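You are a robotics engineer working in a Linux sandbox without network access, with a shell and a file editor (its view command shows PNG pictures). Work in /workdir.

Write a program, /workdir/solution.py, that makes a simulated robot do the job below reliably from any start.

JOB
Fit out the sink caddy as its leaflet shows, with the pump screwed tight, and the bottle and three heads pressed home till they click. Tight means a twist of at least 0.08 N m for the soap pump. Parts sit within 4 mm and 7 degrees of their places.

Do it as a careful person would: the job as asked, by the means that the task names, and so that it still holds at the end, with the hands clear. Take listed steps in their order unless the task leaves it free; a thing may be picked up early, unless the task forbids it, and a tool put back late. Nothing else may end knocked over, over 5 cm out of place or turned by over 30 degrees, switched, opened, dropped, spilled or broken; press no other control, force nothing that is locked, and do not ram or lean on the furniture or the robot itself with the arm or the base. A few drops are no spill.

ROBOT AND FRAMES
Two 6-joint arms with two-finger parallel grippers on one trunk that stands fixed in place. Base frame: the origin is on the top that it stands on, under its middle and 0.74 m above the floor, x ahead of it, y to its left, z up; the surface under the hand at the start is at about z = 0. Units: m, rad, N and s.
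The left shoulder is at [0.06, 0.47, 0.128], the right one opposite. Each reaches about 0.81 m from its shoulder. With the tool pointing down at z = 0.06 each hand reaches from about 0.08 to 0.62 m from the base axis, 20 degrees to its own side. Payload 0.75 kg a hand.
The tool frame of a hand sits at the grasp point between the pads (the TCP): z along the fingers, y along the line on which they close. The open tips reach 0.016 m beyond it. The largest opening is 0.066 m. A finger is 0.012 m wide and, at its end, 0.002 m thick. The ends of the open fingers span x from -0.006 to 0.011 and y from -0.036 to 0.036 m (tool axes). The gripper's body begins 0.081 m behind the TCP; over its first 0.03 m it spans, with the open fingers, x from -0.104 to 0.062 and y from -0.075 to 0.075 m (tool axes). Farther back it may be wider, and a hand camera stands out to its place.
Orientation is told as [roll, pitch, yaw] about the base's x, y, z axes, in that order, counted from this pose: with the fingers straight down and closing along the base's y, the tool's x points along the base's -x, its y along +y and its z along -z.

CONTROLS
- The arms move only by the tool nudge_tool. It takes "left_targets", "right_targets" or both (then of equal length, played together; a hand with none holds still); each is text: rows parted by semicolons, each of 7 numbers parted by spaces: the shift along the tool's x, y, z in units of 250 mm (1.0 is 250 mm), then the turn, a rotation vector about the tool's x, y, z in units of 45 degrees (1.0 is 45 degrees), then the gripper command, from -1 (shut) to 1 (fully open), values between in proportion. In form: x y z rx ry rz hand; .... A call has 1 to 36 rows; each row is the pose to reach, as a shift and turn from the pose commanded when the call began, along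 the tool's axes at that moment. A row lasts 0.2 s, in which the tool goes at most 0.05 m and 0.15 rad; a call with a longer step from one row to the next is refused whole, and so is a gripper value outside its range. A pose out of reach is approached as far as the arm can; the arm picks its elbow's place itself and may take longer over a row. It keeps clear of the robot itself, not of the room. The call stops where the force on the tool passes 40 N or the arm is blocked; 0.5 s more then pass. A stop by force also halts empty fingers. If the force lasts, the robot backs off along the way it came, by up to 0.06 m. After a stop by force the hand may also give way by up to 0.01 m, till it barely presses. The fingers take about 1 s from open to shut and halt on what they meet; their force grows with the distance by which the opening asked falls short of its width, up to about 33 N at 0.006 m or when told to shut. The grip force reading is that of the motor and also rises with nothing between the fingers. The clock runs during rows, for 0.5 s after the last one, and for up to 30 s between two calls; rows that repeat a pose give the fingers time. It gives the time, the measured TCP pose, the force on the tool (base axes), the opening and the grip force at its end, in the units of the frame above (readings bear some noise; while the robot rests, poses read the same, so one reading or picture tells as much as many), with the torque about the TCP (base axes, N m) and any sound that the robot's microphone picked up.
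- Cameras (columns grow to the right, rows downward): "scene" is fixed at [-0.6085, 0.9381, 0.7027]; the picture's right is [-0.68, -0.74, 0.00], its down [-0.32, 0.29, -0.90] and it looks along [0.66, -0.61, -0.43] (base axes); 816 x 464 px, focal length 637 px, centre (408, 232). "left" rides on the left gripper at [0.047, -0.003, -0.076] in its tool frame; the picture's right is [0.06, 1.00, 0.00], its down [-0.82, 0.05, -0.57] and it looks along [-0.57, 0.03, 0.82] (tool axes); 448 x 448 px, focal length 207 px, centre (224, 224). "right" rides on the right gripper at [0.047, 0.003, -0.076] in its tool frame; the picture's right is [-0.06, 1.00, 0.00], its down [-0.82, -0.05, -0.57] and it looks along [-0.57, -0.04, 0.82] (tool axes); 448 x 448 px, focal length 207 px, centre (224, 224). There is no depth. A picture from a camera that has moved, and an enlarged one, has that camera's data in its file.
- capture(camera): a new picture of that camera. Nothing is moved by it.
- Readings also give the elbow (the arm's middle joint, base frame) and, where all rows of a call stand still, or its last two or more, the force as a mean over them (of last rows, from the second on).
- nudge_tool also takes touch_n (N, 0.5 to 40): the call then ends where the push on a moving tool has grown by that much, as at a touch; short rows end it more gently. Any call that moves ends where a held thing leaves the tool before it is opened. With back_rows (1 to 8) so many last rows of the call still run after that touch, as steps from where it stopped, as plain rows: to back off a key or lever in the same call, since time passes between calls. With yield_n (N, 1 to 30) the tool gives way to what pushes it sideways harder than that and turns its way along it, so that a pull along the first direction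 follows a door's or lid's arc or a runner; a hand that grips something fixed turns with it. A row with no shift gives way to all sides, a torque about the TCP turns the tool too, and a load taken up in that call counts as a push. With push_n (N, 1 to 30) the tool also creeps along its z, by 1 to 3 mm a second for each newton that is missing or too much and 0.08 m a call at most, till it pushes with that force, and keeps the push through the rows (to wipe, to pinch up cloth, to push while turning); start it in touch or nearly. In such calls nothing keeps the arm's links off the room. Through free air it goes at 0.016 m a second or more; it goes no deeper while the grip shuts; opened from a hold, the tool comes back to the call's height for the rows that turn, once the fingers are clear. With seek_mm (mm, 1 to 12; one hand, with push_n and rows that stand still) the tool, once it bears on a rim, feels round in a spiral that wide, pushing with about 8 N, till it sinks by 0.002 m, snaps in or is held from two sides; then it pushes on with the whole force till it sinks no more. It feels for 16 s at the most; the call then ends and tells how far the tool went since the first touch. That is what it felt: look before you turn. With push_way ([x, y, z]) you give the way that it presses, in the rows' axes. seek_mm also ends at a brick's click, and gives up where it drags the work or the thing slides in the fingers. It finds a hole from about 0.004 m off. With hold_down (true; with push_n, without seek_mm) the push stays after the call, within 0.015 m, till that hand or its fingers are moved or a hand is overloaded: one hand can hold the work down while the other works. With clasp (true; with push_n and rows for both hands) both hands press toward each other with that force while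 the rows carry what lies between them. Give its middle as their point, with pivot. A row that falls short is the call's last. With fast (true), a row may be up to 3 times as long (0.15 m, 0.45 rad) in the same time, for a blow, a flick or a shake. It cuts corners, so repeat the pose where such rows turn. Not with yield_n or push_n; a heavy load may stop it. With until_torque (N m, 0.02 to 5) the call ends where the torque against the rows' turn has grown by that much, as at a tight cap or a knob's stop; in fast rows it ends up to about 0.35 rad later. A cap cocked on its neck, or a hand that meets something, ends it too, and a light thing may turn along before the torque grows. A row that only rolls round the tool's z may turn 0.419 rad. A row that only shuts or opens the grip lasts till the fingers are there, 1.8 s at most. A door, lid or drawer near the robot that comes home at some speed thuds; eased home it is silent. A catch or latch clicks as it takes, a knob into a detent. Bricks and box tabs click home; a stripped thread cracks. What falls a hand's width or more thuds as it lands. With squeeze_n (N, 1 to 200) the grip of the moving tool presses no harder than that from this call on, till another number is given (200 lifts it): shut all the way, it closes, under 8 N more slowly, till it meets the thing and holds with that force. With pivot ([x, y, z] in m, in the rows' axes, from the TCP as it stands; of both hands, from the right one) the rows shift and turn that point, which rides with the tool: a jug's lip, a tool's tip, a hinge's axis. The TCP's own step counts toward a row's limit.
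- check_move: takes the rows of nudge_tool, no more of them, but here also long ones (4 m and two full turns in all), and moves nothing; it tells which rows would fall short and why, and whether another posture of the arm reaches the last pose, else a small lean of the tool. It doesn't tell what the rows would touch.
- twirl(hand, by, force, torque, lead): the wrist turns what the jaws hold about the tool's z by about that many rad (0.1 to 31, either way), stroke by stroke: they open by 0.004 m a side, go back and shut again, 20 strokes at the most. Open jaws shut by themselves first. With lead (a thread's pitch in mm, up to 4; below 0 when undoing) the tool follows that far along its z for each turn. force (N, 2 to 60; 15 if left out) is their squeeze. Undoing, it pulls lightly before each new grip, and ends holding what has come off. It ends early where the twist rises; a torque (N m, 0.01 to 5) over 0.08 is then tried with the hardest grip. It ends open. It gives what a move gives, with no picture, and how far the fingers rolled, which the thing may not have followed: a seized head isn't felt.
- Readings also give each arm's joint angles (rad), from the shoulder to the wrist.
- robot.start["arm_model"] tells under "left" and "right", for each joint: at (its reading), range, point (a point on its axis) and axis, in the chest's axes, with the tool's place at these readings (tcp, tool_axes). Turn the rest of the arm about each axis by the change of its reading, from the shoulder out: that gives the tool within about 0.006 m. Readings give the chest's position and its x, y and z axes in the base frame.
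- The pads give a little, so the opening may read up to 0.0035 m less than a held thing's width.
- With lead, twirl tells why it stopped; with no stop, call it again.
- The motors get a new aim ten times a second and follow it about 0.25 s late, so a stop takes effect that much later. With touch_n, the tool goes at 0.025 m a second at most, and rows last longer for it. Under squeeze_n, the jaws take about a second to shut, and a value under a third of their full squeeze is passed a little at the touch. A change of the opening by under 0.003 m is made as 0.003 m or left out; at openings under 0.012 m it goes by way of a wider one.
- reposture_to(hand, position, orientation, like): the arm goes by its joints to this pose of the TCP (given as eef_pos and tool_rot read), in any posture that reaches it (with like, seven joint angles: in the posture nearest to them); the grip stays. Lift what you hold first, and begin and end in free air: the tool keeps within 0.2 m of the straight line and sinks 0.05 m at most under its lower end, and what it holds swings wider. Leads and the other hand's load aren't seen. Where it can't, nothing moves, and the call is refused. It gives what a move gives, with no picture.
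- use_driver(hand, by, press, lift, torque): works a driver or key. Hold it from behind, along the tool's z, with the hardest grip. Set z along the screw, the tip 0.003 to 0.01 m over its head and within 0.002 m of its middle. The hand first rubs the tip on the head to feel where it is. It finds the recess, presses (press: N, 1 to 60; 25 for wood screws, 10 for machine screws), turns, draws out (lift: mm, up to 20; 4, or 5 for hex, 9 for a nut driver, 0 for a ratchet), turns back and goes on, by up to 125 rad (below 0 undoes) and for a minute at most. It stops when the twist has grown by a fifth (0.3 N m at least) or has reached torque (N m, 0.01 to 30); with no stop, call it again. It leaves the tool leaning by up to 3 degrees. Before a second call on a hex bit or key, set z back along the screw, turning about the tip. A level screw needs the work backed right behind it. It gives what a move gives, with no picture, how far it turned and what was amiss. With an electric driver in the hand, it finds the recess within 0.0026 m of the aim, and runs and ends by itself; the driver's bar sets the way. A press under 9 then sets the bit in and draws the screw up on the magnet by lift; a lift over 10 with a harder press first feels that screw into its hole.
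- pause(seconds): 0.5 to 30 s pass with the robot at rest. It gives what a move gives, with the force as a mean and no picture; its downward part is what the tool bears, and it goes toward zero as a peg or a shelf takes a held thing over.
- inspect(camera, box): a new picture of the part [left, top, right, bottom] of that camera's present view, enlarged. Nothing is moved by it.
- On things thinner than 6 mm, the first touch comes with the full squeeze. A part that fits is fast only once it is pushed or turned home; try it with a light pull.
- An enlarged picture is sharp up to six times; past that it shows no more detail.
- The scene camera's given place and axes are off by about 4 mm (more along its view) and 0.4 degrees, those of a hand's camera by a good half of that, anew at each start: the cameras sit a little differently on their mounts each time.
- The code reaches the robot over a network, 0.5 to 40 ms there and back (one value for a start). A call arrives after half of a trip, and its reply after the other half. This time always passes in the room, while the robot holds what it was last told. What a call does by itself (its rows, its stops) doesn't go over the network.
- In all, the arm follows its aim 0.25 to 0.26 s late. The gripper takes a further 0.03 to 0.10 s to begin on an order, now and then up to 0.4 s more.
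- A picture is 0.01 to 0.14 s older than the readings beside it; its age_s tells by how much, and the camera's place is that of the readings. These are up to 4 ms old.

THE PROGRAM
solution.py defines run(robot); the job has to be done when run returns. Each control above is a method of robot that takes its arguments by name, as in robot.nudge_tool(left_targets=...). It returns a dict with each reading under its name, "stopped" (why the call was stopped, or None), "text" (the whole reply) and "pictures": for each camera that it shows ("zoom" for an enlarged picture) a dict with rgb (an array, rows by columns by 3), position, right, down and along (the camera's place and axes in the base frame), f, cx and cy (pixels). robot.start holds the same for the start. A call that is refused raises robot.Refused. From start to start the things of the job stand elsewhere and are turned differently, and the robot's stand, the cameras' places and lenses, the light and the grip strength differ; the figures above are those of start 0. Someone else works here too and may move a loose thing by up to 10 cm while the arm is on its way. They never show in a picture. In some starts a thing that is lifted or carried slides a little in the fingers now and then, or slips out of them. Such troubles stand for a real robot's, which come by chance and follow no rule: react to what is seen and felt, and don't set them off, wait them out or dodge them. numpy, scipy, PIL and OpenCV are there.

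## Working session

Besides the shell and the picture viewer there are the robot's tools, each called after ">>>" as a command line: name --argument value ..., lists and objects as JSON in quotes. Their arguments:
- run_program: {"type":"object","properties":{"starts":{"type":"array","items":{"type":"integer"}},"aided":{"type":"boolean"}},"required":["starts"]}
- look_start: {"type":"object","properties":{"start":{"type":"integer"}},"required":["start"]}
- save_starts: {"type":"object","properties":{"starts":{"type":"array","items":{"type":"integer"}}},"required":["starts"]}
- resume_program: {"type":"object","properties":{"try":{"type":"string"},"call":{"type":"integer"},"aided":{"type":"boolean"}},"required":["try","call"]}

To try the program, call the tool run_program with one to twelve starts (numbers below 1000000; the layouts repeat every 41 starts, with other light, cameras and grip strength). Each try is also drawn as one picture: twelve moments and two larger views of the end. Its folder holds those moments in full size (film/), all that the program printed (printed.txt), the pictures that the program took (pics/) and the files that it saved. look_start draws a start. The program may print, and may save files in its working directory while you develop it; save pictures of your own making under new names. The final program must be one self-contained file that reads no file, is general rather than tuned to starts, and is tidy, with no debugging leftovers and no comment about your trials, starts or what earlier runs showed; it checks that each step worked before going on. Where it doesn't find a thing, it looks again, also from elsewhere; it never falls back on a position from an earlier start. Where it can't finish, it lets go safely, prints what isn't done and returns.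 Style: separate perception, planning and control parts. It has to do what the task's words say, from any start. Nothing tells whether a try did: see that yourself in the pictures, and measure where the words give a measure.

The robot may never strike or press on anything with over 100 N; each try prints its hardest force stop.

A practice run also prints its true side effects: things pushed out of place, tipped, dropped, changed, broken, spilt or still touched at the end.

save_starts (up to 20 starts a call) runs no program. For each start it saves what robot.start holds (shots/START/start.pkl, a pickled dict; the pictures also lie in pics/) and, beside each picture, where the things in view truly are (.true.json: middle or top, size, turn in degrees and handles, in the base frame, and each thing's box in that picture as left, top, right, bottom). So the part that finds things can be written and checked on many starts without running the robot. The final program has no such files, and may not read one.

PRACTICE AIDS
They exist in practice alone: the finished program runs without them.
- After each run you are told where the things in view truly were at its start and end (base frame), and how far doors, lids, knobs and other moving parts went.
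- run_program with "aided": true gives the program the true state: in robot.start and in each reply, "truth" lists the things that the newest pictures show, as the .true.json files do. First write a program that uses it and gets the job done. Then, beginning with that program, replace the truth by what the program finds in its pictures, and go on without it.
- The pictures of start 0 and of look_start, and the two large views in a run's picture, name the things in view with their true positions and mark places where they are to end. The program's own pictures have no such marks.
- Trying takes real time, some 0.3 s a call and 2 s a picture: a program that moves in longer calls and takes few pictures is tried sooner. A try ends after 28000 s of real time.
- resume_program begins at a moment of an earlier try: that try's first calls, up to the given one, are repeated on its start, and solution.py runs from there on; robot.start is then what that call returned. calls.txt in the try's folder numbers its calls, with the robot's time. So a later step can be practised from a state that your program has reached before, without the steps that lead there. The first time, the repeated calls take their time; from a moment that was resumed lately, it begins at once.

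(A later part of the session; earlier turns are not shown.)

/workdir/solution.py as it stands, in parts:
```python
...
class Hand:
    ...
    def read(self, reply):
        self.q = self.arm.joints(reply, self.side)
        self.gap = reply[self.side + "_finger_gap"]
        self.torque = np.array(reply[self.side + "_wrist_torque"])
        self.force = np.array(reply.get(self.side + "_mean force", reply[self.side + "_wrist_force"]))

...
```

```bash
cd /workdir && sed -n 1951,2320p solution.py
```

```text
STIFFNESS = np.array([50, 285, 265, 25, 55, 15])
RESISTANCE = 10.0


@dataclass
class Load:
    """A part in a hand: the hold by which it was taken, its pose in the tool frame, the opening at
    which it was taken, the sideways correction of the aim while it is pushed and whether it has
    been heard to click in this grip."""
    part: Thing
    hold: Hold
    pose: np.ndarray
    gap: float
    trim: np.ndarray = 0.0
    clicked: bool = False

    @cached_property
    def shape(self):
        """The part's shape in the grip, where foam is as narrow as the fingers stand."""
        shape, across = self.part.shape, np.abs(self.hold.tool[:3, 1])
        return shape.scaled(1 - across * (1 - self.gap / self.hold.width)) if self.part.kind.soft else shape

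    def update(self, pose):
        """Notes how the part sits in the fingers; if it has swung far, it is now in another hold."""
        self.pose = pose
        if angle_between(pose[2, :3], self.hold.tool[:3, 2]) > 10 * DEG:
            self.hold = Hold(inverse(pose), self.hold.width)


class Hand:
    """One arm with its gripper: its last readings and what it was last told (aim, as joint
    angles). adrift means that the robot has changed that command by itself."""

    def __init__(self, side, start):
        self.side, self.arm = side, Kinematics(side, start)
        self.opening = 1.0
        self.load = None
        self.aim = None
        self.adrift = False
        self.read(start)

    def read(self, reply):
        self.q = self.arm.joints(reply, self.side)
        self.gap = reply[self.side + "_finger_gap"]
        self.torque = np.array(reply[self.side + "_wrist_torque"])
        self.force = np.array(reply.get(self.side + "_mean force", reply[self.side + "_wrist_force"]))

    @property
    def tool(self):
        return self.arm.tool(self.q)

    def holds(self):
        """Whether the fingers still stand about as they did when they took their load."""
        return self.load is not None and self.gap > 0.6 * self.load.gap


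class Rig:
    """The robot's controls in terms of joint paths, true poses and views. clicks counts the
    latches that were heard to take, and pops those that were heard to let go."""

    def __init__(self, robot):
        self.robot = robot
        self.hands = {side: Hand(side, robot.start) for side in SIDES}
        self.pictures = {name: (p["f"], np.array([p["cx"], p["cy"]]), np.array(p["rgb"].shape[1::-1]))
                         for name, p in robot.start["pictures"].items()}
        self.scene_pose = camera_pose(robot.start["pictures"]["scene"])
        self.clicks = self.pops = 0

    def other(self, hand):
        return self.hands[SIDES[1 - SIDES.index(hand.side)]]

    def call(self, control, **arguments):
        try:
            reply = getattr(self.robot, control)(**arguments)
        except self.robot.Refused as refusal:
            raise Trouble(f"{control} was refused: {refusal}") from None
        if "left_eef_pos" in reply:
            for hand in self.hands.values():
                hand.read(reply)
        heard = str(reply.get("heard"))
        self.clicks += heard.count("snap") + heard.count("click")
        self.pops += heard.count("pop")
        return reply

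    def doubt_aims(self):
        """After a stop the robot may have changed the command of either arm."""
        for hand in self.hands.values():
            hand.adrift = True

    def set_aim(self, hand, q):
        """Makes the arm's command known exactly by stating it anew."""
        T = hand.arm.told_tool(q)
        R = (T @ DOWNWARD)[:3, :3]
        angles = [np.arctan2(R[2, 1], R[2, 2]), -np.arcsin(R[2, 0]), np.arctan2(R[1, 0], R[0, 0])]
        self.call("reposture_to", hand=hand.side, position=T[:3, 3].tolist(),
                  orientation=[float(a) for a in angles], like=np.insert(q, 2, 0).tolist())
        hand.aim, hand.adrift = q, False

    def rows(self, hand, aims):
        """The rows for as many of the aims (joint angles) as one call can take."""
        steps = inverse(hand.arm.told_tool(hand.aim)) @ hand.arm.told_tool(aims[:36])
        turns = np.array([vector_of(T[:3, :3]) for T in steps])
        count = 1 + np.argmax(np.r_[length(turns[:-1]) > 2.4, True])
        return [" ".join(f"{value:.6f}" for value in (*(T[:3, 3] / 0.25), *(turn / (45 * DEG)), hand.opening))
                for T, turn in zip(steps[:count], turns)]

    def send(self, hand, aims, **options):
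        """Plays one row for each of the aims; returns the last reply."""
        while len(aims):
            rows = self.rows(hand, aims)
            reply = self.call("nudge_tool", **{hand.side + "_targets": "; ".join(rows)}, **options)
            if reply["stopped"] or any("out of reach" in key for key in reply):
                hand.aim, hand.adrift = hand.q, True
                raise Trouble(reply["stopped"] or "the arm fell short of a pose")
            hand.aim, aims = aims[len(rows) - 1], aims[len(rows):]
        return reply

    def check_reach(self, hand, T):
        q = hand.arm.reach(T[None], hand.q, 1.2)[0]
        rows = self.rows(hand, np.linspace(hand.aim, q - hand.arm.droop(q)[0], 8)[1:])
        if "fall short" in self.call("check_move", **{hand.side + "_targets": "; ".join(rows)})["text"]:
            raise OutOfReach("the arm cannot go all the way to the part")

    def grip(self, hand, gap, squeeze=200):
        hand.opening = 2 * gap / OPEN - 1
        self.send(hand, hand.aim[None], squeeze_n=squeeze)

    def pinch(self, hand, soft):
        """Shuts the fingers: hard, or lightly and with time for foam to give."""
        for _ in range(6 if soft else 1):
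            gap = hand.gap
            self.grip(hand, 0, 8 if soft else 200)
            if abs(gap - hand.gap) < 0.5 * MM:
                break

    def slide(self, hand, *poses, speed=0.08, **options):
        """Takes the tool straight to each of the poses in turn."""
        way = []
        for start, end in zip((hand.tool, *poses), poses):
            twist = twist_between(start, end)
            shares = np.linspace(0, 1, int(length(twist[:3]) / (4 * MM) + length(twist[3:]) / 0.03) + 2)
            way += [nudged(start, share * twist) for share in shares]
        self.follow(hand, hand.arm.reach(np.array(way), hand.q), speed, **options)

    def ease(self, hand, T, rounds=1, tolerance=0.6 * MM):
        """Corrects the command by the joints' misses, allowing for their friction, till the
        tool is at T or something resists. Returns the tool's miss."""
        q = hand.arm.reach(T[None], hand.q)[0]
        sag, lag = hand.arm.droop(q)
        for _ in range(rounds):
            away, miss = hand.tool[:3, 3] - T[:3, 3], q - hand.q
            distance = length(away)
            if distance < tolerance and np.abs(miss).max() < 0.012 or hand.force @ unit(away) > RESISTANCE:
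                break
            leaning = np.clip((hand.aim - hand.q + sag) / lag, -1, 1)
            change = (np.abs(miss) > DEADBAND) * (miss + 0.8 * lag * (np.sign(miss) - leaning))
            self.send(hand, np.linspace(hand.aim, hand.aim + change, int(distance / (6 * MM) + np.abs(miss).max() / 0.05) + 3)[1:])
        return hand.tool[:3, 3] - T[:3, 3]

    def bear(self, hand, T, point, forces, roll=0.0):
        """Aims the tool at T and, one row each, bears on the point with the forces (N), while
        the wrist rolls on by so much."""
        q = hand.arm.reach(T[None], hand.q)[0]
        sag, lag = hand.arm.droop(q)
        J = hand.arm.jacobian(q, point)
        sinking = np.clip(np.linalg.solve(J, [0, 0, -1, 0, 0, 0]), -1, 1)
        aims = q - sag + 0.6 * lag * sinking + forces @ J[:3] / STIFFNESS
        aims[:, 5] += np.linspace(0, roll, len(aims))
        ramp = np.linspace(hand.aim, aims[0], int(np.abs(aims[0] - hand.aim).max() / 0.03) + 1, endpoint=False)[1:]
        self.send(hand, np.vstack([ramp, aims]))

    def follow(self, hand, path, speed=0.22, rest=1, **options):
        """Goes along a dense path of joint angles, easing in and out."""
        sag, lag = hand.arm.droop(path)
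        ahead = np.zeros_like(path)
        for k in range(1, len(path)):
            ahead[k] = np.clip(ahead[k - 1] + (path[k] - path[k - 1]) / 0.01, -1, 1)
        aims = densely([hand.aim, *(path - sag + 0.8 * lag * ahead)[1:]], 0.05)
        tools = hand.arm.told_tool(aims)
        turns = length(np.diff(tools[:, :3, :3], axis=0).reshape(-1, 9)) / np.sqrt(2)
        rows = np.r_[0, np.cumsum(np.maximum.reduce([
            length(np.diff(tools[:, :3, 3], axis=0)) / (0.2 * speed), turns / min(0.135, 1.2 * speed),
            np.abs(np.diff(aims, axis=0)).max(1) / 0.2]) + 1e-9)]
        count = int(rows[-1]) + 3
        pace = np.minimum(np.minimum(np.arange(count), np.arange(count)[::-1]) * 0.4 + 0.3, 1.0)
        while pace.sum() < rows[-1]:
            pace = np.insert(pace, count // 2, 1.0)
        at = np.r_[np.cumsum(pace) / pace.sum(), np.ones(rest)] * rows[-1]
        return self.send(hand, np.stack([np.interp(at, rows, column) for column in aims.T], -1), **options)

    def station(self, camera):
        station = Station(camera, {s: h.q for s, h in self.hands.items()}, {s: h.gap for s, h in self.hands.items()})
        self.locate(station)
        return station

    def locate(self, station):
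        """Works out from the present calibration where the station's camera and the robot were."""
        arms = {side: hand.arm for side, hand in self.hands.items()}
        arm = arms.get(station.camera)
        station.pose = arm.tool(station.joints[station.camera]) @ arm.mount if arm else self.scene_pose
        station.robot = Solids.joined([POLE.solids] + [
            arm_solids(arms[side], station.joints[side], station.gaps[side]) for side in SIDES])

    def picture(self, station, box=None):
        if box is None:
            return View(station, self.call("capture", camera=station.camera)["pictures"][station.camera])
        return View(station, self.call("inspect", camera=station.camera, box=[int(b) for b in box])["pictures"]["zoom"])

    def close_up(self, station, points):
        """An enlarged picture that holds the points, as far as the camera sees them."""
        focal, centre, size = self.pictures[station.camera]
        local = apply(inverse(station.pose), points)
        pixels = np.clip(centre + focal * local[:, :2] / np.maximum(local[:, 2:], 0.01), 0, size)
        low, high = pixels.min(0), pixels.max(0)
        span = size * np.clip(np.max((high - low + 10) / size), 1 / 6, 1)
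        corner = np.clip((low + high - span) / 2, 0, size - span)
        return self.picture(station, np.r_[corner, corner + span])


# ======================================================================================
# Control: moving about and looking
# ======================================================================================

class Explorer:
    """Moves the arms through free space and keeps the model of the table up to date."""

    def __init__(self, robot):
        self.rig, self.world = Rig(robot), World()
        self.hands = list(self.rig.hands.values())
        self.surveys = 0
        self.remap()

    def carrier(self):
        return next((hand for hand in self.hands if hand.load), None)

    def loads(self, *without):
        return [hand.load.part.shape.solids.placed(hand.tool @ hand.load.pose, 0.7 * MM)
                for hand in self.hands if hand.load and hand.load.part not in without]

    def blockers(self, *without):
        return self.world.solids(*without) + self.loads(*without)

    def terrain_with(self, *layouts):
        """The terrain of the layouts (thing: pose or None) taken together."""
        placed = [(POLE, np.eye(4))] + [(FOOT_GUARD, hand.arm.base) for hand in self.hands]
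        placed += [(thing.shape, T) for layout in layouts for thing, T in layout.items() if T is not None]
        return Terrain(placed, self.world.edges)

    def remap(self):
        self.terrain = self.terrain_with(self.world.layout())

    def space(self, hand):
        other = self.rig.other(hand)
        load = hand.load and (hand.load.part.shape, hand.load.pose)
        return Space(hand.arm, self.terrain, arm_balls(other.arm, other.q), max(hand.gap, 0), load)

    def go(self, hand, q):
        if hand.adrift:
            self.rig.set_aim(hand, hand.q - hand.arm.droop(hand.q)[0])
        if travel(q - hand.q) > 0.03:
            self.rig.follow(hand, self.space(hand).path(hand.q, q))

    def go_to(self, hand, T):
        self.go(hand, hand.arm.reach(T[None])[0])

    def reached(self, hand, q):
        """Like go, for a posture that can be done without."""
        try:
            self.go(hand, q)
        except Trouble as trouble:
            return False
        return True

    def rise(self):
        for hand in self.hands:
            self.rig.set_aim(hand, lifted(hand.q, 0.03))
            self.rig.follow(hand, densely([hand.q, lifted(hand.q, 0.25)], 0.02))
        for hand in self.hands:
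            self.go(hand, PARKED)

    def survey(self, hand, variant):
        """Overviews of this arm's half of the table: per station a plain and two enlarged ones."""
        sign = 1 if hand.side == "left" else -1
        found = []
        for x, y in ((0.1, 0.42), (0.31, 0.42), (0.52, 0.42), (0.52, 0.14), (0.31, 0.14), (0.1, 0.14)):
            point = np.array([x + 0.05 * np.sin(2 * variant), sign * (y - 0.045 * (variant % 3)), 0.02])
            q, cameras = viewpoints(self.space(hand), point, (0.36, 0.42), np.array([0, 12, 24, 34]) * DEG)
            cost = 0.15 * travel(q - hand.q) + angle_between(cameras[:, :3, 3] - point, UP) \
                + 2 * np.abs(cameras[:, variant % 2, 0])
            if len(q) and self.reached(hand, q[np.argmin(cost)]):
                station = self.rig.station(hand.side)
                station.robot = Solids.joined([station.robot, *self.loads()])
                found.append([self.rig.picture(station, box) for box in (None, (0, 0, 236, 236), (212, 0, 448, 236))])
        self.go(hand, PARKED)
        return found

    def study_caddy(self, hand, caddy, sightings, taken):
        """Views the caddy in widely different postures; returns its pose after calibrating."""
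        arms = {h.side: h.arm for h in self.hands}
        top = apply(caddy, RIM * UP)
        q, cameras = viewpoints(self.space(hand), top, (0.22, 0.32, 0.44), np.array([0, 20, 38, 50]) * DEG)
        worth = (0.6 + 0.4 * np.abs(cameras[:, :3, 0] @ caddy[:3, 0])) / length(cameras[:, :3, 3] - top) ** 0.3
        chosen = [q[np.argmax(worth)]]
        while len(chosen) < 11:
            chosen.append(q[np.argmax(travel(q[:, None] - chosen).min(1) * worth)])
        while chosen:
            index = np.argmin(travel(np.array(chosen) - hand.q)) if len(chosen) < 11 else 0
            if not self.reached(hand, chosen.pop(index)):
                continue
            station = self.rig.station(hand.side)
            known = sum(s.side == hand.side for s in sightings) >= 2
            outline = apply(caddy, CADDY.points * [1.1, 1.3, 1])
            views = [self.rig.close_up(station, outline) if known else self.rig.picture(station)]
            taken.append(views)
            sighting = locate_on_caddy(views, caddy, known)
            if sighting:
                sightings.append(sighting)
                caddy = calibrate(arms, sightings, caddy)[0]
        self.go(hand, PARKED)
        return caddy

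    def overviews(self):
        """Overviews of the whole table, from other viewpoints each time."""
        self.surveys += 1
        return [views for hand in self.hands for views in self.survey(hand, self.surveys - 1)]

    def get_bearings(self):
        """Finds the caddy and calibrates both arms. Returns the overviews."""
        for _ in range(4):
            overviews = self.overviews()
            caddy = find_caddy(overviews)
            if caddy is None:
                continue
            sightings, taken = [], list(overviews)
            for hand in self.hands:
                caddy = self.study_caddy(hand, caddy, sightings, taken)
            for reaches in ([5, 3, 2, 1.5], [2.5, 1.5, 1.2]):
                for views in taken:
                    self.rig.locate(views[0].station)
                sightings = [s for s in (sight_caddy(views, caddy, np.array(reaches) * MM) for views in taken) if s]
                caddy, misses = calibrate({h.side: h.arm for h in self.hands}, sightings, caddy)
            if all(sum(s.side == side and miss < 7 for s, miss in zip(sightings, misses)) >= 8 for side in SIDES):
                for views in overviews:
                    self.rig.locate(views[0].station)
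                self.world.caddy.pose = caddy
                return overviews
            for hand in self.hands:
                hand.arm.set_errors(np.zeros(18))
        raise Trouble("the caddy was not found")

    def take_stock(self, overviews):
        """Updates the model from these overviews, and from further ones if something is missing."""
        held = [hand.load.part for hand in self.hands if hand.load]
        missing = self.world.take_stock(overviews, held, False)
        self.remap()
        if missing:
            self.world.take_stock(overviews + self.overviews(), held, True)
            self.remap()


# ======================================================================================
# Control: picking up, setting down and fitting
# ======================================================================================

THREAD, PITCH, TIGHT = 4 * np.pi, 3 * MM, 0.14
OTHER_ARM = certainty(1 * MM, 0.15 * DEG)
SWINGS = (0, -12, 12, -25, 25)
SLIPS = sorted(itertools.product(range(-16, 17, 8), range(-16, 17, 8), SWINGS), key=np.linalg.norm)
DABS = np.array([(0, 0), (0, 0), (0.9, 0), (-0.9, 0), (0, 0.9), (0, -0.9), (1.8, 0), (-1.8, 0)]) * MM
```

```bash
cd /workdir && sed -n 2321,2700p solution.py
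```

```text
def slipped(x, z, turn):
    """A slide (mm, along the tool's axes) and a turn (degrees) between the pads."""
    return shift(x * MM, 0, (z + 10) * MM) @ spin(1, turn * DEG) @ shift(z=-10 * MM)


def circling(force, turns):
    """Forces for successive rows: steadily downward, with a small part that goes round."""
    angle = np.arange(6 * turns) * 60 * DEG
    sway = min(0.4 * force, 2.0) * np.c_[np.cos(angle), np.sin(angle), 0 * angle]
    return np.vstack([sway, np.zeros((2, 3))]) - force * UP


def upright(tool, axis):
    """The tool at its height and roll, pointing straight down the vertical through this point."""
    return shift(*axis[:2], tool[2, 3]) @ spin(2, np.arctan2(-tool[1, 0], -tool[0, 0])) @ DOWNWARD


class Fitter(Explorer):
    """The skills of the job. Each raises Trouble when what it sees or feels is not as planned."""

    def view_of(self, hand, shape, T):
        outline = apply(T, shape.centre + 1.15 * (shape.points - shape.centre))
        return [self.rig.close_up(self.rig.station(hand.side), outline)]

    def check(self, guess, name, views):
        if guess.support < 0.55:
            raise Trouble(f"the {name} is not where it was expected")

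    def look_at(self, hand, thing, reach):
        """Refines the pose of a thing that rests on the table or stands in another."""
        views = self.view_of(hand, thing.shape, thing.pose)
        guess = self.world.refine(thing, views, self.blockers(thing), reach)
        self.check(guess, thing.name, views)
        self.world.put(thing, guess.pose)

    def load_guess(self, hand, T, shift_doubt, turn_doubt):
        """The part in the hand, about at T; it can only slide and turn between the pads. A plate
        lies flat on them, whatever its thin edges seem to show."""
        hold, play = hand.load.hold, 1.0
        if hold.width < 5 * MM:
            slip, play = inverse(hand.tool) @ T @ hold.tool, 0.05
            T = hand.tool @ shift(*slip[:3, 3] * [1, 0, 1]) @ spin(1, np.arctan2(slip[0, 2], slip[2, 2])) @ inverse(hold.tool)
        prior = certainty((shift_doubt, play * 0.5 * MM, shift_doubt), (play * 1.5 * DEG, turn_doubt, play * 1.5 * DEG),
                          hand.tool[:3, :3])
        return Guess(hand.load.shape, T, prior, apply(inverse(T) @ hand.tool, 10 * MM * UP))

    def find_load(self, hand, views, poses):
        """The best guess of the part in the hand, fitted from these poses in turn till one agrees well."""
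        best = None
        for T in poses:
            if best is None or best.support < 0.75:
                guess = self.load_guess(hand, T, 2 * MM, 4 * DEG)
                fit([guess], views, narrowing(6 * MM), self.blockers(hand.load.part))
                best = guess if best is None or guess.support > best.support + 0.05 else best
        return best

    def look_at_load(self, hand):
        """Checks that the part is still in the hand and finds how it sits there."""
        load, tool = hand.load, hand.tool
        if not hand.holds():
            raise Trouble(f"the {load.part.name} has slipped out of the fingers")
        views = self.view_of(hand, load.part.shape, tool @ load.pose)
        best = self.find_load(hand, views, [raised(tool, -sag * MM) @ slipped(0, 0, turn) @ load.pose
                                            for sag in (0, 7, 14) for turn in SWINGS])
        self.check(best, load.part.name + " in the hand", views)
        load.update(inverse(tool) @ best.pose)

    def draw_back(self, hand, tool, distance, upward):
        """Takes the hand to the tool pose and back from there, as far as the arm has room."""
        poses = np.array([hand.arm.backed(tool, share * distance, upward) for share in (0, 0.25, 0.5, 0.75, 1)])
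        q, room = hand.arm.solve(poses)
        possible = (room > -0.02) & self.space(hand).fits_arm(q, 0)
        self.rig.slide(hand, *poses[:1 + np.argmin(np.r_[possible[1:], False])])

    def close_in(self, hand, part, stance):
        """Takes the open fingers from the hover to both sides of the part."""
        self.rig.slide(hand, hand.arm.backed(part.pose @ stance.hold.tool, 30 * MM, stance.upward))
        self.look_at(hand, part, 3 * MM)
        self.rig.grip(hand, stance.hold.gap)
        self.ease_in(hand, part.pose @ stance.hold.tool, stance.upward)
        if np.ptp(part.shape.points, axis=0).min() < 6 * MM < stance.hold.width:
            self.touch_down(hand, part.pose @ stance.hold.tool)

    def touch_down(self, hand, tool):
        """Lowers the fingertips from this pose onto what a flat thing lies on, to take it by its edges."""
        for _ in range(2):
            self.rig.bear(hand, raised(tool, -3.5 * MM), tool[:3, 3], np.tile(-1.5 * UP, (3, 1)))

    def ease_in(self, hand, tool, upward):
        """Takes the open fingers the last of the way; if they bear on something there, the push is taken off."""
        for distance, rounds in ((18 * MM, 2), (4 * MM, 1), (0, 3)):
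            miss = self.rig.ease(hand, hand.arm.backed(tool, distance, upward), rounds, 1 * MM)
        if length(miss) > 2.5 * MM:
            miss = self.rig.ease(hand, tool, 3, 1.5 * MM)
        if length(miss) > 5 * MM:
            raise Trouble("the fingers met something on their way in")
        if hand.force[2] > 0.7 * RESISTANCE:
            self.rig.slide(hand, raised(hand.tool, 1.5 * MM))

    def grasp(self, hand, part, hold, T):
        """Shuts the fingers on the part that stands at T."""
        self.rig.pinch(hand, part.kind.soft)
        least = 0.5 * hold.width if part.kind.soft else max(hold.width - 6 * MM, 1 * MM)
        if not least < hand.gap < hold.width + 2 * MM:
            self.rig.grip(hand, hold.gap)
            raise Trouble(f"the fingers did not get hold of the {part.name}")
        held = inverse(hand.tool) @ T
        held[1, 3] -= apply(held, apply(hold.tool, 10 * MM * UP))[1]
        hand.load = Load(part, hold, held, hand.gap)

    def approach(self, part, stance):
        """Brings a hand's open fingers to both sides of a part; returns the hand."""
        hand = self.rig.hands[stance.side]
        self.go(self.rig.other(hand), PARKED)
        part.pose = stance.place
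        self.remap()
        self.go_to(hand, hand.arm.backed(stance.tool, HOVER, stance.upward))
        if part.rider_of is self.world.block:
            self.look_at(hand, part.rider_of, 6 * MM)
        self.look_at(hand, part, 6 * MM)
        self.rig.check_reach(hand, part.pose @ stance.hold.tool)
        self.close_in(hand, part, stance)
        return hand

    def take(self, part, stance):
        hand = self.approach(part, stance)
        self.grasp(hand, part, stance.hold, part.pose)
        part.pose, part.rider_of, part.packed, part.perched = None, None, None, False
        self.remap()
        return hand

    def pick(self, part, stance):
        depth = part.depth
        hand = self.take(part, stance)
        self.draw_back(hand, raised(hand.tool, depth), 20 * MM, 1)
        self.look_at_load(hand)

    def tool_for(self, hand, place):
        return hand.arm.within_reach(place @ inverse(hand.load.pose), hand.load.part.kind.lip(place), 4 * DEG)

    def let_go(self, hand, stance, carrier, tool):
        """Leaves the part on the carrier (None for the table), centred at this pose of the tool."""
        part = hand.load.part
        part.pose, part.rider_of = tool @ hand.load.pose, carrier
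        self.withdraw(hand, stance, tool)

    def withdraw(self, hand, stance, tool):
        """Opens the fingers as wide as there is room, centres them at the tool pose and draws them back."""
        hand.load = None
        gap, wide = stance.hold.gap, min(stance.hold.gap + 12 * MM, OPEN)
        roomy = self.space(hand).with_gap(wide).fits_hand(hand.q[None], 4 * MM)[0]
        self.rig.grip(hand, wide if roomy else gap)
        self.rig.ease(hand, tool, 2, 2 * MM)
        self.draw_back(hand, tool, HOVER, stance.upward)
        self.rig.grip(hand, OPEN)
        self.remap()

    def set_down(self, hand, stance):
        part = hand.load.part
        self.go_to(hand, hand.arm.backed(self.tool_for(hand, raised(stance.place, 8 * MM)), 20 * MM, 1))
        self.look_at_load(hand)
        for height, rounds in ((6 * MM, 1), (2 * MM, 2), (-1.5 * MM, 1)):
            miss = self.rig.ease(hand, self.tool_for(hand, raised(stance.place, height)), rounds)
        self.let_go(hand, stance, None, hand.tool)
        part.pose = stance.place
        self.look_at(hand, part, 6 * MM)

    def put_away(self, hand):
        """Lowers the load onto open table, however it hangs in the fingers, and lets go."""
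        drop = max(apply(hand.load.pose, hand.load.part.shape.points)[:, 2].max(), 17 * MM)
        tools = np.array([shift(*spot[:2], drop + 2 * MM) @ spin(2, yaw * DEG) @ DOWNWARD
                          for spot in open_spots(self.terrain) for yaw in (0, 90, -90)]).reshape(-1, 4, 4)
        q, room = hand.arm.solve(raised(tools, 40 * MM))
        good = (np.minimum(room, hand.arm.solve(tools)[1]) > 0.1) & self.space(hand).allows(q, 15 * MM)
        if not good.any():
            raise Trouble(f"there is no room for the {hand.load.part.name}")
        self.go(hand, q[np.argmax(good)])
        with suppress(Trouble):
            self.rig.slide(hand, tools[np.argmax(good)], touch_n=5)
        self.go(hand, hand.q)
        hand.load.part.last, hand.load = hand.tool[:3, 3], None
        self.rig.grip(hand, OPEN)
        self.draw_back(hand, hand.tool, HOVER, 1)

    def take_over(self, hand, part, hold, T):
        """Closes in on a part that the other hand holds about at T, and grips it."""
        for distance, reach in ((HOVER, 5 * MM), (30 * MM, 3 * MM)):
            self.rig.slide(hand, hand.arm.backed(T @ hold.tool, distance, 0))
            views = self.view_of(hand, part.shape, T)
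            guess = Guess(part.shape, T, certainty(reach / 2, 1.5 * DEG))
            fit([guess], views, narrowing(reach), self.blockers(part))
            self.check(guess, part.name + " in the other hand", views)
            T = guess.pose
        self.rig.grip(hand, hold.gap)
        self.ease_in(hand, T @ hold.tool, 0)
        self.grasp(hand, part, hold, T)

    def hand_over(self, giver, giving, taking):
        part, taker = giver.load.part, self.rig.other(giver)
        self.go(taker, PARKED)
        self.go_to(giver, self.tool_for(giver, giving.place))
        self.look_at_load(giver)
        T = giver.tool @ giver.load.pose
        self.go_to(taker, taker.arm.backed(T @ taking.hold.tool, 2 * HOVER, 0))
        try:
            self.take_over(taker, part, taking.hold, T)
        except Trouble:
            self.draw_back(taker, taker.tool, 1.5 * HOVER, 0)
            raise
        self.withdraw(giver, giving, giver.tool)
        self.draw_back(giver, giver.tool, HOVER / 2, 0)
        self.look_at_load(taker)
        self.go(giver, PARKED)

    def watch(self, hand, part, tools):
        """Takes the other hand to where it sees the part's seat, clear of this one at these tool poses."""
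        watcher = self.rig.other(hand)
        points = apply(self.world.seat_of(part), ring(part.entry + 6 * MM, 0.03, count=12))
        centres, radii = arm_balls(hand.arm, np.vstack([hand.q, hand.arm.solve(np.array(tools))[0]]))
        space = Space(watcher.arm, self.terrain, (centres.reshape(-1, 3), np.tile(radii, len(centres)) + 0.025))
        blockers = Solids.joined([POLE.solids, arm_solids(hand.arm, hand.q, hand.gap), *self.blockers()])
        self.go(watcher, best_view(space, watcher.q, points, blockers, (hand.tool @ hand.arm.mount)[:3, 3]))

    def site_views(self, hand, part, T):
        """Both hand cameras' views of the caddy and of the part, which is about at T. If the caddy
        has shifted, the model follows it."""
        caddy = self.world.caddy
        site = np.vstack([apply(place, part.shape.points) for place in (T, self.world.seat_of(part))])
        targets = np.vstack([site + 12 * MM, site - 12 * MM]), apply(caddy.pose, CADDY.points * 1.1)
        stations = [self.rig.station(h.side) for h in (hand, self.rig.other(hand))]
        views = [self.rig.close_up(station, points) for station in stations for points in targets]
        guess = refit(CADDY, caddy.pose, views[1::2], self.blockers(caddy), 9 * MM, {stations[1]: OTHER_ARM})
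        self.check(guess, caddy.name, views[1::2])
        self.world.put(caddy, guess.pose)
        return views

    def fit_site(self, views, part, guess, reach):
        """Fits the part's guess, its parent and the caddy at once, as the first camera's arm reckons them."""
        parent, caddy = part.parent, self.world.caddy
        guesses = {caddy: Guess(CADDY, caddy.pose, certainty((reach, reach, 0.7 * MM), (0.15 * DEG, 0.15 * DEG, 7 * reach)))}
        if parent is not caddy:
            guesses[parent] = Guess(parent.shape, parent.pose, certainty((reach / 2, reach / 2, 1 * MM), 2 * DEG))
        guesses[part] = guess
        fit(list(guesses.values()), views, narrowing(reach), self.blockers(*guesses), {views[-1].station: OTHER_ARM})
        for thing, fitted in guesses.items():
            self.check(fitted, thing.name, views)
        self.world.put(caddy, levelled(guesses[caddy].pose))
        if parent is not caddy:
            self.world.put(parent, guesses[parent].pose)

    def over_seat(self, hand, place):
        """The posture that holds the load a little above its entry, aside from whatever stands close."""
        steps = [spin(2, heading * DEG)[:3, 0] * aside * MM for aside in (0, 4, 8, 12) for heading in range(0, 360, 45)]
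        tools = [self.tool_for(hand, shift(*step) @ raised(place, hand.load.part.entry + 15 * MM)) for step in steps]
        q, room = hand.arm.solve(np.array(tools))
        free = sum(self.space(hand).allows(q, margin) & (room > -0.02) for margin in (4 * MM, 7 * MM))
        return q[np.argmax(free)]

    def offer(self, hand, stance):
        """Brings the held part to just over its seat; returns its pose when seated."""
        load, part = hand.load, hand.load.part
        variant = inverse(self.world.seat_of(part)) @ stance.place
        self.go(hand, self.over_seat(hand, stance.place))
        self.look_at_load(hand)
        self.watch(hand, part, [stance.tool, hand.arm.backed(stance.tool, HOVER, stance.upward)])
        views = self.site_views(hand, part, hand.tool @ load.pose)
        poses = [load.pose] + [slipped(*slip) @ inverse(load.hold.tool) for slip in SLIPS]
        guess = self.load_guess(hand, self.find_load(hand, views, hand.tool @ poses).pose, 1.5 * MM, 3 * DEG)
        self.fit_site(views, part, guess, 4 * MM)
        load.update(inverse(hand.tool) @ guess.pose)
        return self.world.seat_of(part) @ variant

    def height_over(self, hand, place):
        return (hand.tool @ hand.load.pose)[2, 3] - place[2, 3]

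    def astray(self, hand, place):
        """How far to the side of its place the mouth of the held part is."""
        lip = hand.load.part.kind.lip
        return (lip(hand.tool @ hand.load.pose) - lip(place)) * [1, 1, 0]

    def bear_on(self, hand, place, lead, forces):
        """Bears on the mouth of the held part, aimed at the place from lead below where it is. The
        aim gives way where the caddy guides the part; elsewhere it is steered back to the middle."""
        load, part = hand.load, hand.load.part
        height, aside = self.height_over(hand, place), self.astray(hand, place)
        if part.guided:
            load.trim = aside / 2 * (height < part.entry - 4 * MM)
        else:
            load.trim = np.clip(load.trim - aside / 2, -3 * MM, 3 * MM)
        there = shift(*load.trim) @ raised(place, height - lead)
        clicks = self.rig.clicks
        self.rig.bear(hand, self.tool_for(hand, there), part.kind.lip(there), forces)
        load.clicked |= self.rig.clicks > clicks and self.height_over(hand, place) < 4 * MM

    def back_out(self, hand, place):
        part = hand.load.part
        self.rig.slide(hand, self.tool_for(hand, raised(place, part.entry + 15 * MM)), speed=0.04)
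        part.rider_of = None
        raise Stuck(f"the {part.name} does not go in")

    def enter(self, hand, place, rim):
        """Dabs the held part at its opening, whose rim it meets at this height, till it is in."""
        self.rig.ease(hand, self.tool_for(hand, raised(place, rim + 8 * MM)))
        for aim in (place @ shift(*dab) for dab in DABS):
            for height, rounds in ((4 * MM, 5), (0, 1), (-3 * MM, 1)):
                self.rig.ease(hand, self.tool_for(hand, raised(aim, rim + height)), rounds)
            for progress in (-np.inf, 0.7 * MM, 1.5 * MM):
                if progress < rim - self.height_over(hand, place) < 2.5 * MM:
                    self.bear_on(hand, aim, 1.5 * MM, circling(2.5, 2))
            if self.height_over(hand, place) < rim - 2.5 * MM:
                return
        self.back_out(hand, place)

    def sink(self, hand, place):
        """Lets the held part down with a light, circling push till it stops, or strays as it does
        when it turns in the fingers; returns its height."""
        part, height, force, stalls = hand.load.part, self.height_over(hand, place), 2.0, 0
        while stalls < (3 if height > (7 if part.fastening else 2) * MM else 1) and height > -4 * MM and force < 13:
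            sliding = force == 2 and 20 * MM < height < part.entry - 5 * MM
            lead = np.clip(height - 18 * MM, 2 * MM, 7 * MM) if sliding else 1.5 * MM
            self.bear_on(hand, place, lead, circling(force, 1 if sliding else 2))
            sunk, height = height - self.height_over(hand, place), self.height_over(hand, place)
            if part.guided and length(self.astray(hand, place)) > 5 * MM:
                break
            if sunk > 0.8 * MM:
                force, stalls = max(force - sunk / (2 * MM), 2.0), 0
            else:
                force, stalls = force + 1.5, stalls + (hand.force[2] > 3)
        return height

    def press(self, hand, place):
        """Pushes on the held part, harder and harder, till it clicks."""
        load, force = hand.load, 10
        with suppress(Trouble):
            while not load.clicked and force < 50 and hand.force[2] < 35 and self.height_over(hand, place) > -4 * MM:
                self.bear_on(hand, place, 0, np.array([-force * UP] * 4))
                force += 4
        load.part.fast |= load.clicked

    def push_home(self, hand, place):
        """Takes the held part, which has entered, to its seat."""
        part = hand.load.part
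        part.rider_of = part.parent
        if self.sink(hand, place) > 11 * MM and not part.fast:
            self.back_out(hand, place)
        if part.fastening == "click":
            self.press(hand, place)

    def release(self, hand, stance, place):
        """Takes the push off the held part, which is about at the place, and lets go of it there."""
        part = hand.load.part
        if part.kind.soft:
            self.rig.ease(hand, self.tool_for(hand, raised(place, 0.5 * MM)), 4, 0.8 * MM)
        else:
            self.bear_on(hand, place, 0, np.array([-0.5 * UP] * 3))
        self.let_go(hand, stance, part.parent, self.tool_for(hand, raised(place, self.height_over(hand, place))))

    def let_settle(self, hand, stance, place):
        """Centres the held part and slackens the grip, so that its thread meets the mate under its own weight."""
        self.rig.ease(hand, self.tool_for(hand, raised(place, self.height_over(hand, place))), 3, 1 * MM)
        part, tool = hand.load.part, hand.tool
        for gap in hand.gap + np.array([-3, 0.2]) * MM:
            self.rig.grip(hand, gap)
        self.let_go(hand, stance, part.parent, tool)

    def insert(self, hand, stance):
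        """Puts the held part into its seat."""
        part = hand.load.part
        place = self.offer(hand, stance)
        for rim in sorted({part.entry, part.entry - part.kind.mouth}, reverse=True):
            self.enter(hand, place, rim)
        if part.fastening == "screw":
            self.let_settle(hand, stance, place)
        else:
            self.push_home(hand, place)
            self.release(hand, stance, place)

    def reseat(self, part, stance):
        """Lifts a part that stands in its parent a little, which frees it if it is jammed and lets
```

```bash
cd /workdir && sed -n 2701,2960p solution.py
```

```text
        a latch take again, and pushes it home. Returns the hand."""
        place = self.world.nearest_seat(part, stance.place)
        hand = self.take(part, stance)
        if part.fast:
            place = hand.tool @ hand.load.pose
        part.rider_of, height = part.parent, self.height_over(hand, place)
        for lifted_to in np.clip(part.entry - 5 * MM, height, height + np.array([4, 8]) * MM):
            self.rig.ease(hand, self.tool_for(hand, raised(place, lifted_to)), 2, 1 * MM)
        self.push_home(hand, place)
        self.release(hand, stance, place)
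        return hand

    def push(self, part, stance):
        """Presses on a part with the fingertips. Returns the hand."""
        hand = self.approach(part, stance)
        place, part.pose = part.pose, None
        hand.load = Load(part, stance.hold, inverse(stance.hold.tool), hand.gap)
        self.remap()
        self.press(hand, place)
        hand.load, part.pose = None, place
        self.draw_back(hand, hand.tool, HOVER, stance.upward)
        self.rig.grip(hand, OPEN)
        self.remap()
        return hand

    def turn(self, hand, axis, angle):
        """Turns the hand about the upright axis, bearing down lightly. Returns the twist that it meets."""
        T = upright(hand.tool, axis)
        self.rig.bear(hand, T, T[:3, 3], np.tile(-6 * UP, (int(angle / 0.13) + 3, 1)), hand.arm.sign * angle)
        return hand.torque[2]

    def stroke(self, hand, part, axis, end):
        """Turns the gripped part till the wrist's roll is at the end, the part is tight or the
        fingers slip off it. Returns the angle."""
        start, sign = hand.q[5], hand.arm.sign
        twist = [self.turn(hand, axis, angle) for angle in (0, 0, 0.15)][-1]
        while not part.fast and sign * (end - hand.q[5]) > 0.3 and length(hand.tool[:2, 3] - axis[:2]) < 4 * MM:
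            before, twist = twist, self.turn(hand, axis, 0.3)
            part.fast = (before + twist) / 2 > TIGHT
        return sign * (hand.q[5] - start)

    def screw(self, part, stance, route):
        """Turns the part down its thread, stroke by stroke, in a grip that slips before the thread
        can strip. Returns the hand."""
        hand = self.approach(part, stance)
        axis, turned = (part.pose @ stance.hold.tool)[:3, 3], 0.0
        start, end = route.roll_span(hand.side, hand.q)[::int(hand.arm.sign)]
        while not part.fast and turned < 1.5 * THREAD:
            self.rig.grip(hand, stance.hold.gap)
            self.rig.follow(hand, densely([hand.q, np.r_[hand.q[:5], start]], 0.02))
            height = stance.tool[2, 3] - PITCH * min(turned, THREAD) / (2 * np.pi)
            self.rig.ease(hand, upright(raised(hand.tool, height - hand.tool[2, 3]), axis), 3, 1 * MM)
            self.rig.grip(hand, 0, 18 if turned < THREAD + 1 else 26)
            turned += max(self.stroke(hand, part, axis, end), 0.5)
        self.withdraw(hand, stance, upright(hand.tool, axis))
        return hand

    def verify(self, hand, part):
        """Finds out how a part stands in or on its parent."""
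        views = self.site_views(hand, part, part.pose)
        guess = self.world.find_over_seat(part, views, self.blockers(part))
        guess = Guess(part.shape, guess.pose, certainty(2 * MM, 3 * DEG))
        self.fit_site(views, part, guess, 4 * MM)
        self.world.put(part, guess.pose)
        self.remap()


# ======================================================================================
# The job
# ======================================================================================

ATTEMPTS = 10


class Job(Fitter):
    """Takes the parts in the leaflet's order, checks each and copes with what goes wrong."""

    def __init__(self, robot):
        super().__init__(robot)
        self.shunned, self.step, self.moved, self.unheard = {}, None, set(), 0

    def route(self, part, *layouts):
        """The planner for a part among the other things as they stand now, or as in the layouts."""
        terrain = self.terrain_with(*layouts or [self.world.layout(part)])
        spaces = {hand.side: Space(hand.arm, terrain, arm_balls(self.rig.other(hand).arm, PARKED))
                  for hand in self.hands}
        seat = self.world.planned(part)[part.parent] @ part.seat if layouts else self.world.seat_of(part)
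        return Route(spaces, part, seat, self.shunned)

    def attempt(self, purpose, stance):
        """Notes the step that is being tried, so that another is preferred if it fails."""
        self.step = (purpose, stance.side, stance.hold)
        return stance

    def in_the_way(self, part):
        """The part that has to be moved now so that this one can be picked up in its turn, if any."""
        layout = {**self.world.layout(part), **self.world.planned(part)}
        if not self.route(part, layout).blocked():
            return None
        near = [other for other in self.world.loose() if length(other.pose[:3, 3] - part.pose[:3, 3]) < 0.2]
        return next((other for other in sorted(near, key=lambda other: other is not part)
                     if other not in self.moved and not self.route(other, self.world.layout(other)).blocked()
                     and (other is part or not self.route(part, {**layout, other: None}).blocked())), None)

    def move_aside(self, part):
        """Sets a part, in a hand or on the table, down where it will be free in its turn."""
        later = self.route(part, self.world.layout(part), self.world.planned(part))
        if part.pose is not None:
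            now = self.route(part, self.world.layout(part))
            index = later.aside(now.options, now.starts.cost[0] + now.penalty("pick", now.options))[0]
            self.pick(part, self.attempt("pick", now.starts.stance(0, index)))
        hand = self.carrier()
        self.set_down(hand, self.attempt("table", later.aside([(hand.side, hand.load.hold)], np.zeros(1))[1]))

    def make_room(self, part):
        """Sees to it that this part and all later ones can be picked up."""
        if self.carrier() and self.carrier().load.part is not part:
            self.move_aside(self.carrier().load.part)
        for other in map(self.in_the_way, [] if self.carrier() else self.world.loose()):
            if other:
                self.moved.add(other)
                self.move_aside(other)

    def bring(self, part):
        """Takes the part, by as many changes of grip as it needs, into its seat. Returns the hand."""
        for _ in range(12):
            hand = self.carrier()
            if hand is None:
                self.pick(part, self.attempt("pick", self.route(part).from_rest()))
                continue
            purpose, stance = self.route(part).from_hand(hand.side, hand.load.hold)
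            if purpose == "seat":
                self.insert(hand, self.attempt(purpose, stance))
                return hand
            if purpose == "table":
                self.set_down(hand, self.attempt(purpose, stance))
            else:
                self.hand_over(hand, self.attempt(purpose, stance[0]), stance[1])
        raise Trouble(f"the {part.name} did not get to its place")

    def revisit(self, skill, part, holds):
        """Uses a skill on a part that stands in its parent, if a hand can get at it, and looks at the result."""
        stance = self.route(part).in_place(skill.__name__, holds)
        if stance:
            hand = skill(part, self.attempt(skill.__name__, stance))
            with suppress(Trouble):
                self.watch(hand, part, [hand.tool])
            self.verify(hand, part)

    def secure(self, part):
        """Presses home what has a latch, in the grip and then with the fingertips, till every latch
        up to this part has been heard to take, or has borne the hardest push twice and sits low."""
        due = self.world.latching(part)
        owed = lambda: len(due) - (self.rig.clicks - self.rig.pops + self.unheard)
        for other in 2 * due[:2]:
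            for skill, holds in ((self.reseat, other.kind.holds), (self.push, other.kind.pushes)):
                if owed() > 0:
                    self.revisit(skill, other, holds)
        if part in due:
            part.fast = owed() <= 0 or self.world.misfit(part)[0] < 2 * MM
        self.unheard += owed() - sum(not other.fast for other in due)

    def fit_part(self, part):
        """One try at fitting a part; it counts as fitted once it is seen to sit right."""
        self.make_room(part)
        if part.pose is None and not self.carrier():
            raise Trouble(f"the {part.name} was not found")
        if part.rider_of is not part.parent:
            self.verify(self.bring(part), part)
        elif not self.world.sits_right(part) and not self.world.ready_to_fasten(part):
            self.revisit(self.reseat, part, part.kind.holds)
        if part.fastening == "screw" and self.world.ready_to_fasten(part) and not self.world.sits_right(part):
            self.secure(part)
            route, part.fast = self.route(part), False
            self.verify(self.screw(part, self.attempt("turn", route.for_turning()), route), part)
        if self.world.ready_to_fasten(part) or not part.fastening:
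            self.secure(part)
        part.fitted = self.world.sits_right(part)

    def retreat(self):
        """Lets go of all that is not safely held and takes both hands out of the way."""
        for hand in self.hands:
            if hand.load and hand.load.part.rider_of:
                hand.load.part.pose, hand.load = hand.tool @ hand.load.pose, None
            if hand.load and not hand.holds():
                hand.load.part.last, hand.load = hand.tool[:3, 3], None
            if not hand.load:
                self.rig.grip(hand, min(hand.gap + 10 * MM, OPEN))
        for hand in sorted(self.hands, key=lambda hand: -hand.tool[2, 3]):
            with suppress(Trouble):
                self.draw_back(hand, hand.tool, np.clip(0.17 - hand.tool[2, 3], 0.04, HOVER), 1)
            self.go(hand, PARKED)
            if not hand.load:
                self.rig.grip(hand, OPEN)

    def empty_hands(self):
        for hand in self.hands:
            if hand.load:
                self.put_away(hand)
                self.go(hand, PARKED)

    def prepare(self):
        self.rise()
        self.take_stock(self.get_bearings())

    def finish(self, part):
        self.shunned, lost_track, carried = {}, False, None
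        for _ in range(ATTEMPTS):
            self.step = None
            try:
                if lost_track:
                    self.retreat()
                    if self.carrier() and self.carrier().load is carried:
                        self.empty_hands()
                    carried = self.carrier() and self.carrier().load
                    self.take_stock(self.overviews())
                    lost_track = False
                self.fit_part(part)
                if part.fitted:
                    return
                raise Stuck(f"the {part.name} does not sit right yet")
            except Trouble as trouble:
                print(f"Trying again: {trouble}.")
                lost_track = not isinstance(trouble, Stuck)
                self.rig.doubt_aims()
                self.shunned[self.step] = self.shunned.get(self.step, 0.0) + (3.0 if isinstance(trouble, OutOfReach) else 0.5)
        raise Trouble(f"the {part.name} could not be fitted")

    def undone(self):
        return [part for part in self.world.parts if not part.fitted]

    def work(self):
        try:
            self.prepare()
            for _ in range(3):
                if self.undone():
                    for part in self.undone():
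                        self.finish(part)
                    self.retreat()
                    self.world.review(self.overviews())
                    self.remap()
        except Trouble as trouble:
            print(f"Giving up: {trouble}.")
        for step in (self.retreat, self.empty_hands):
            with suppress(Trouble):
                step()
        undone = [part.name for part in self.undone()]
        undone += ["a latch that was not heard to click"] * (self.unheard > 0)
        print("Not done: " + ", ".join(undone) + "." if undone else "All parts are fitted.")


def run(robot):
    cv2.setNumThreads(1)
    Job(robot).work()
```

```bash
cd /workdir && cat > dev/lint.py <<'E'
import ast,re,collections
s=open('/workdir/solution.py').read(); t=ast.parse(s); L=s.splitlines()
print('long:',[(i+1,len(l)) for i,l in enumerate(L) if len(l)>120])
words=collections.Counter(re.findall(r'[A-Za-z_]\w*',s))
for n in ast.walk(t):
    if isinstance(n,(ast.FunctionDef,ast.ClassDef)) and words[n.name]<2 and not n.name.startswith('__'): print('unused def',n.name)
for n in t.body:
    if isinstance(n,ast.Assign):
        for x in ast.walk(n.targets[0]):
            if isinstance(x,ast.Name) and words[x.id]<2: print('unused const',x.id)
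    if isinstance(n,(ast.Import,ast.ImportFrom)):
        for a in n.names:
            if words[a.asname or a.name]<2: print('unused import',a.name)
for f in ast.walk(t):
    if isinstance(f,ast.FunctionDef):
        loads={x.id for x in ast.walk(f) if isinstance(x,ast.Name) and isinstance(x.ctx,ast.Load)}
        st={x.id for x in ast.walk(f) if isinstance(x,ast.Name) and isinstance(x.ctx,ast.Store)}|{a.arg for a in f.args.args}|{x.name for x in ast.walk(f) if isinstance(x,ast.ExceptHandler) and x.name}
        u=st-loads-{'_','self','cls'}
        if u: print('unused in',f.name,u)
attrs=collections.Counter(x.attr for x in ast.walk(t) if isinstance(x,ast.Attribute) and isinstance(x.ctx,ast.Load))
print('attrs never read',{x.attr for x in ast.walk(t) if isinstance(x,ast.Attribute) and isinstance(x.ctx,ast.Store)}-set(attrs))
E
python3 dev/lint.py; sed -n 520,534p solution.py; grep -n '#DEV' dev/src/*.py | cut -c1-170
```

```text
long: [(444, 126), (450, 125), (452, 126), (457, 121), (458, 123), (459, 150), (507, 127), (1129, 127), (1228, 127), (1259, 121), (1270, 122), (1435, 121), (1628, 121), (1782, 137), (1900, 121), (1917, 128), (1926, 122), (1942, 126), (2107, 131), (2363, 126), (2561, 125), (2926, 126)]
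unused in reached {'trouble'}
unused in check {'views'}
unused in set_down {'miss'}
attrs never read set()
    add("cup handle", "cup handle", "pink", "caddy", HOLE_X[1], FLOOR, 42 - FLOOR)
    add("dish head", "dish head", "white, white, sky white blue black", "dish handle", 0, 95, 12, "click")
    add("cup head", "cup head", "pink", "cup handle", 0, 115, 12, "click")
    for colour, x in zip(("blue", "yellow", "red"), PAD_X):
        add(colour + " pad", "pad", colour + " white" + {"blue": " sky", "yellow": " tan", "red": ""}[colour],
            "caddy", x, FLOOR, 56)
    return things


HOVER = 80 * MM


class Kinematics:
    """One arm's geometry: a waist, two links in an upright plane and a three-axis wrist.
    base, offsets and mount hold what calibration finds; they start out as the robot tells."""
dev/src/30_vision.py:118:        self.first = self.frame  #DEV
dev/src/40_detection.py:172:        LOG("      candidate", thing.name, centre * 1e3, round(np.degrees(np.arctan2(guess.pose[1, 0], guess.pose[0, 0]))), round(likeness, 2)
dev/src/42_hunt.py:79:            LOG("      hunt", thing.name, apply(guess.pose, shape.centre) * 1e3, np.array([guess.support, guess.seen, guess.seen / (whole + 1e-9), s
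dev/src/45_world.py:118:        LOG("   confirm", thing.name, round(guess.support, 2), round(guess.seen, 2), round(scan.likeness(thing, guess.pose), 2))  #DEV
dev/src/45_world.py:163:        LOG("   seek", thing.name, None if thing.pose is None else apply(thing.pose, thing.shape.centre) * 1e3)  #DEV
dev/src/45_world.py:182:            LOG("   review", part.name, round(guess.support, 2), None if T is None else (T - part.pose)[:3, 3] * 1e3)  #DEV
dev/src/55_regrasp.py:157:        LOG("   turning", costs)  #DEV
dev/src/55_regrasp.py:192:        LOG("   route", self.part.name, purpose, round(cost, 2))  #DEV
dev/src/70_control.py:34:            LOG("   swung", round(angle_between(pose[2, :3], self.hold.tool[:3, 2]) / DEG))  #DEV
dev/src/70_control.py:124:        MOVE(hand, reply)  #DEV
dev/src/80_explore.py:54:            LOG("   not reached:", trouble)  #DEV
dev/src/80_explore.py:98:            KEPT.append(views)  #DEV
dev/src/80_explore.py:127:            LOG("calibration", [sum(s.side == side for s in sightings) for side in SIDES], misses.round(1))  #DEV
dev/src/80_explore.py:141:        dump(self.rig, overviews, "st%d.pkl" % self.surveys, caddy=self.world.caddy.pose)  #DEV
dev/src/85_skills.py:39:        SHOW(name, guess, views, self)  #DEV
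dev/src/85_skills.py:102:            LOG("   touch", (hand.tool - tool)[:3, 3] * 1e3, hand.force)  #DEV
dev/src/85_skills.py:110:        LOG("   eased in", miss * 1e3, hand.force)  #DEV
dev/src/85_skills.py:119:        LOG("   grasp gap", hand.gap)  #DEV
dev/src/85_skills.py:181:        LOG("   set down miss", miss * 1e3, hand.force)  #DEV
dev/src/85_skills.py:312:        LOG("   bear", round(-forces[-1][2], 1), (part.kind.lip(hand.tool @ load.pose) - part.kind.lip(place)) * 1e3, hand.force, hand.gap)  #DEV
dev/src/85_skills.py:326:                LOG("   at", round(height * 1e3, 1), ((hand.tool @ hand.load.pose)[:3, 3] - place[:3, 3]) * 1e3, hand.force)  #DEV
dev/src/85_skills.py:376:        SNAP(self, hand, "down")  #DEV
dev/src/85_skills.py:382:        LOG("   settle", ((hand.tool @ hand.load.pose)[:3, 3] - place[:3, 3]) * 1e3, hand.force)  #DEV
dev/src/85_skills.py:410:        LOG("   lifted", round(self.height_over(hand, place) * 1e3, 1), hand.force)  #DEV
dev/src/85_skills.py:432:        LOG("   turn", round(angle, 2), hand.tool[:3, 3] * 1e3, hand.force, round(hand.torque[2], 2))  #DEV
dev/src/85_skills.py:469:        LOG("   misfit", np.array(self.world.misfit(part)) / [MM, MM, DEG])  #DEV
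dev/src/90_job.py:8:ATTEMPTS = 6  #DEV
dev/src/90_job.py:29:        LOG("  ", purpose, stance.side, "lean", round(np.degrees(np.arccos(min(1, -stance.tool[2, 2])))), "up", stance.upward, "cost", round(stance.c
dev/src/90_job.py:67:                checkpoint(self, "picked")  #DEV
dev/src/90_job.py:110:        checkpoint(self, "released")  #DEV
dev/src/90_job.py:157:                checkpoint(self, part.name)  #DEV
dev/src/90_job.py:164:                LOG("TROUBLE", self.rig.robot.n, trouble)  #DEV
```

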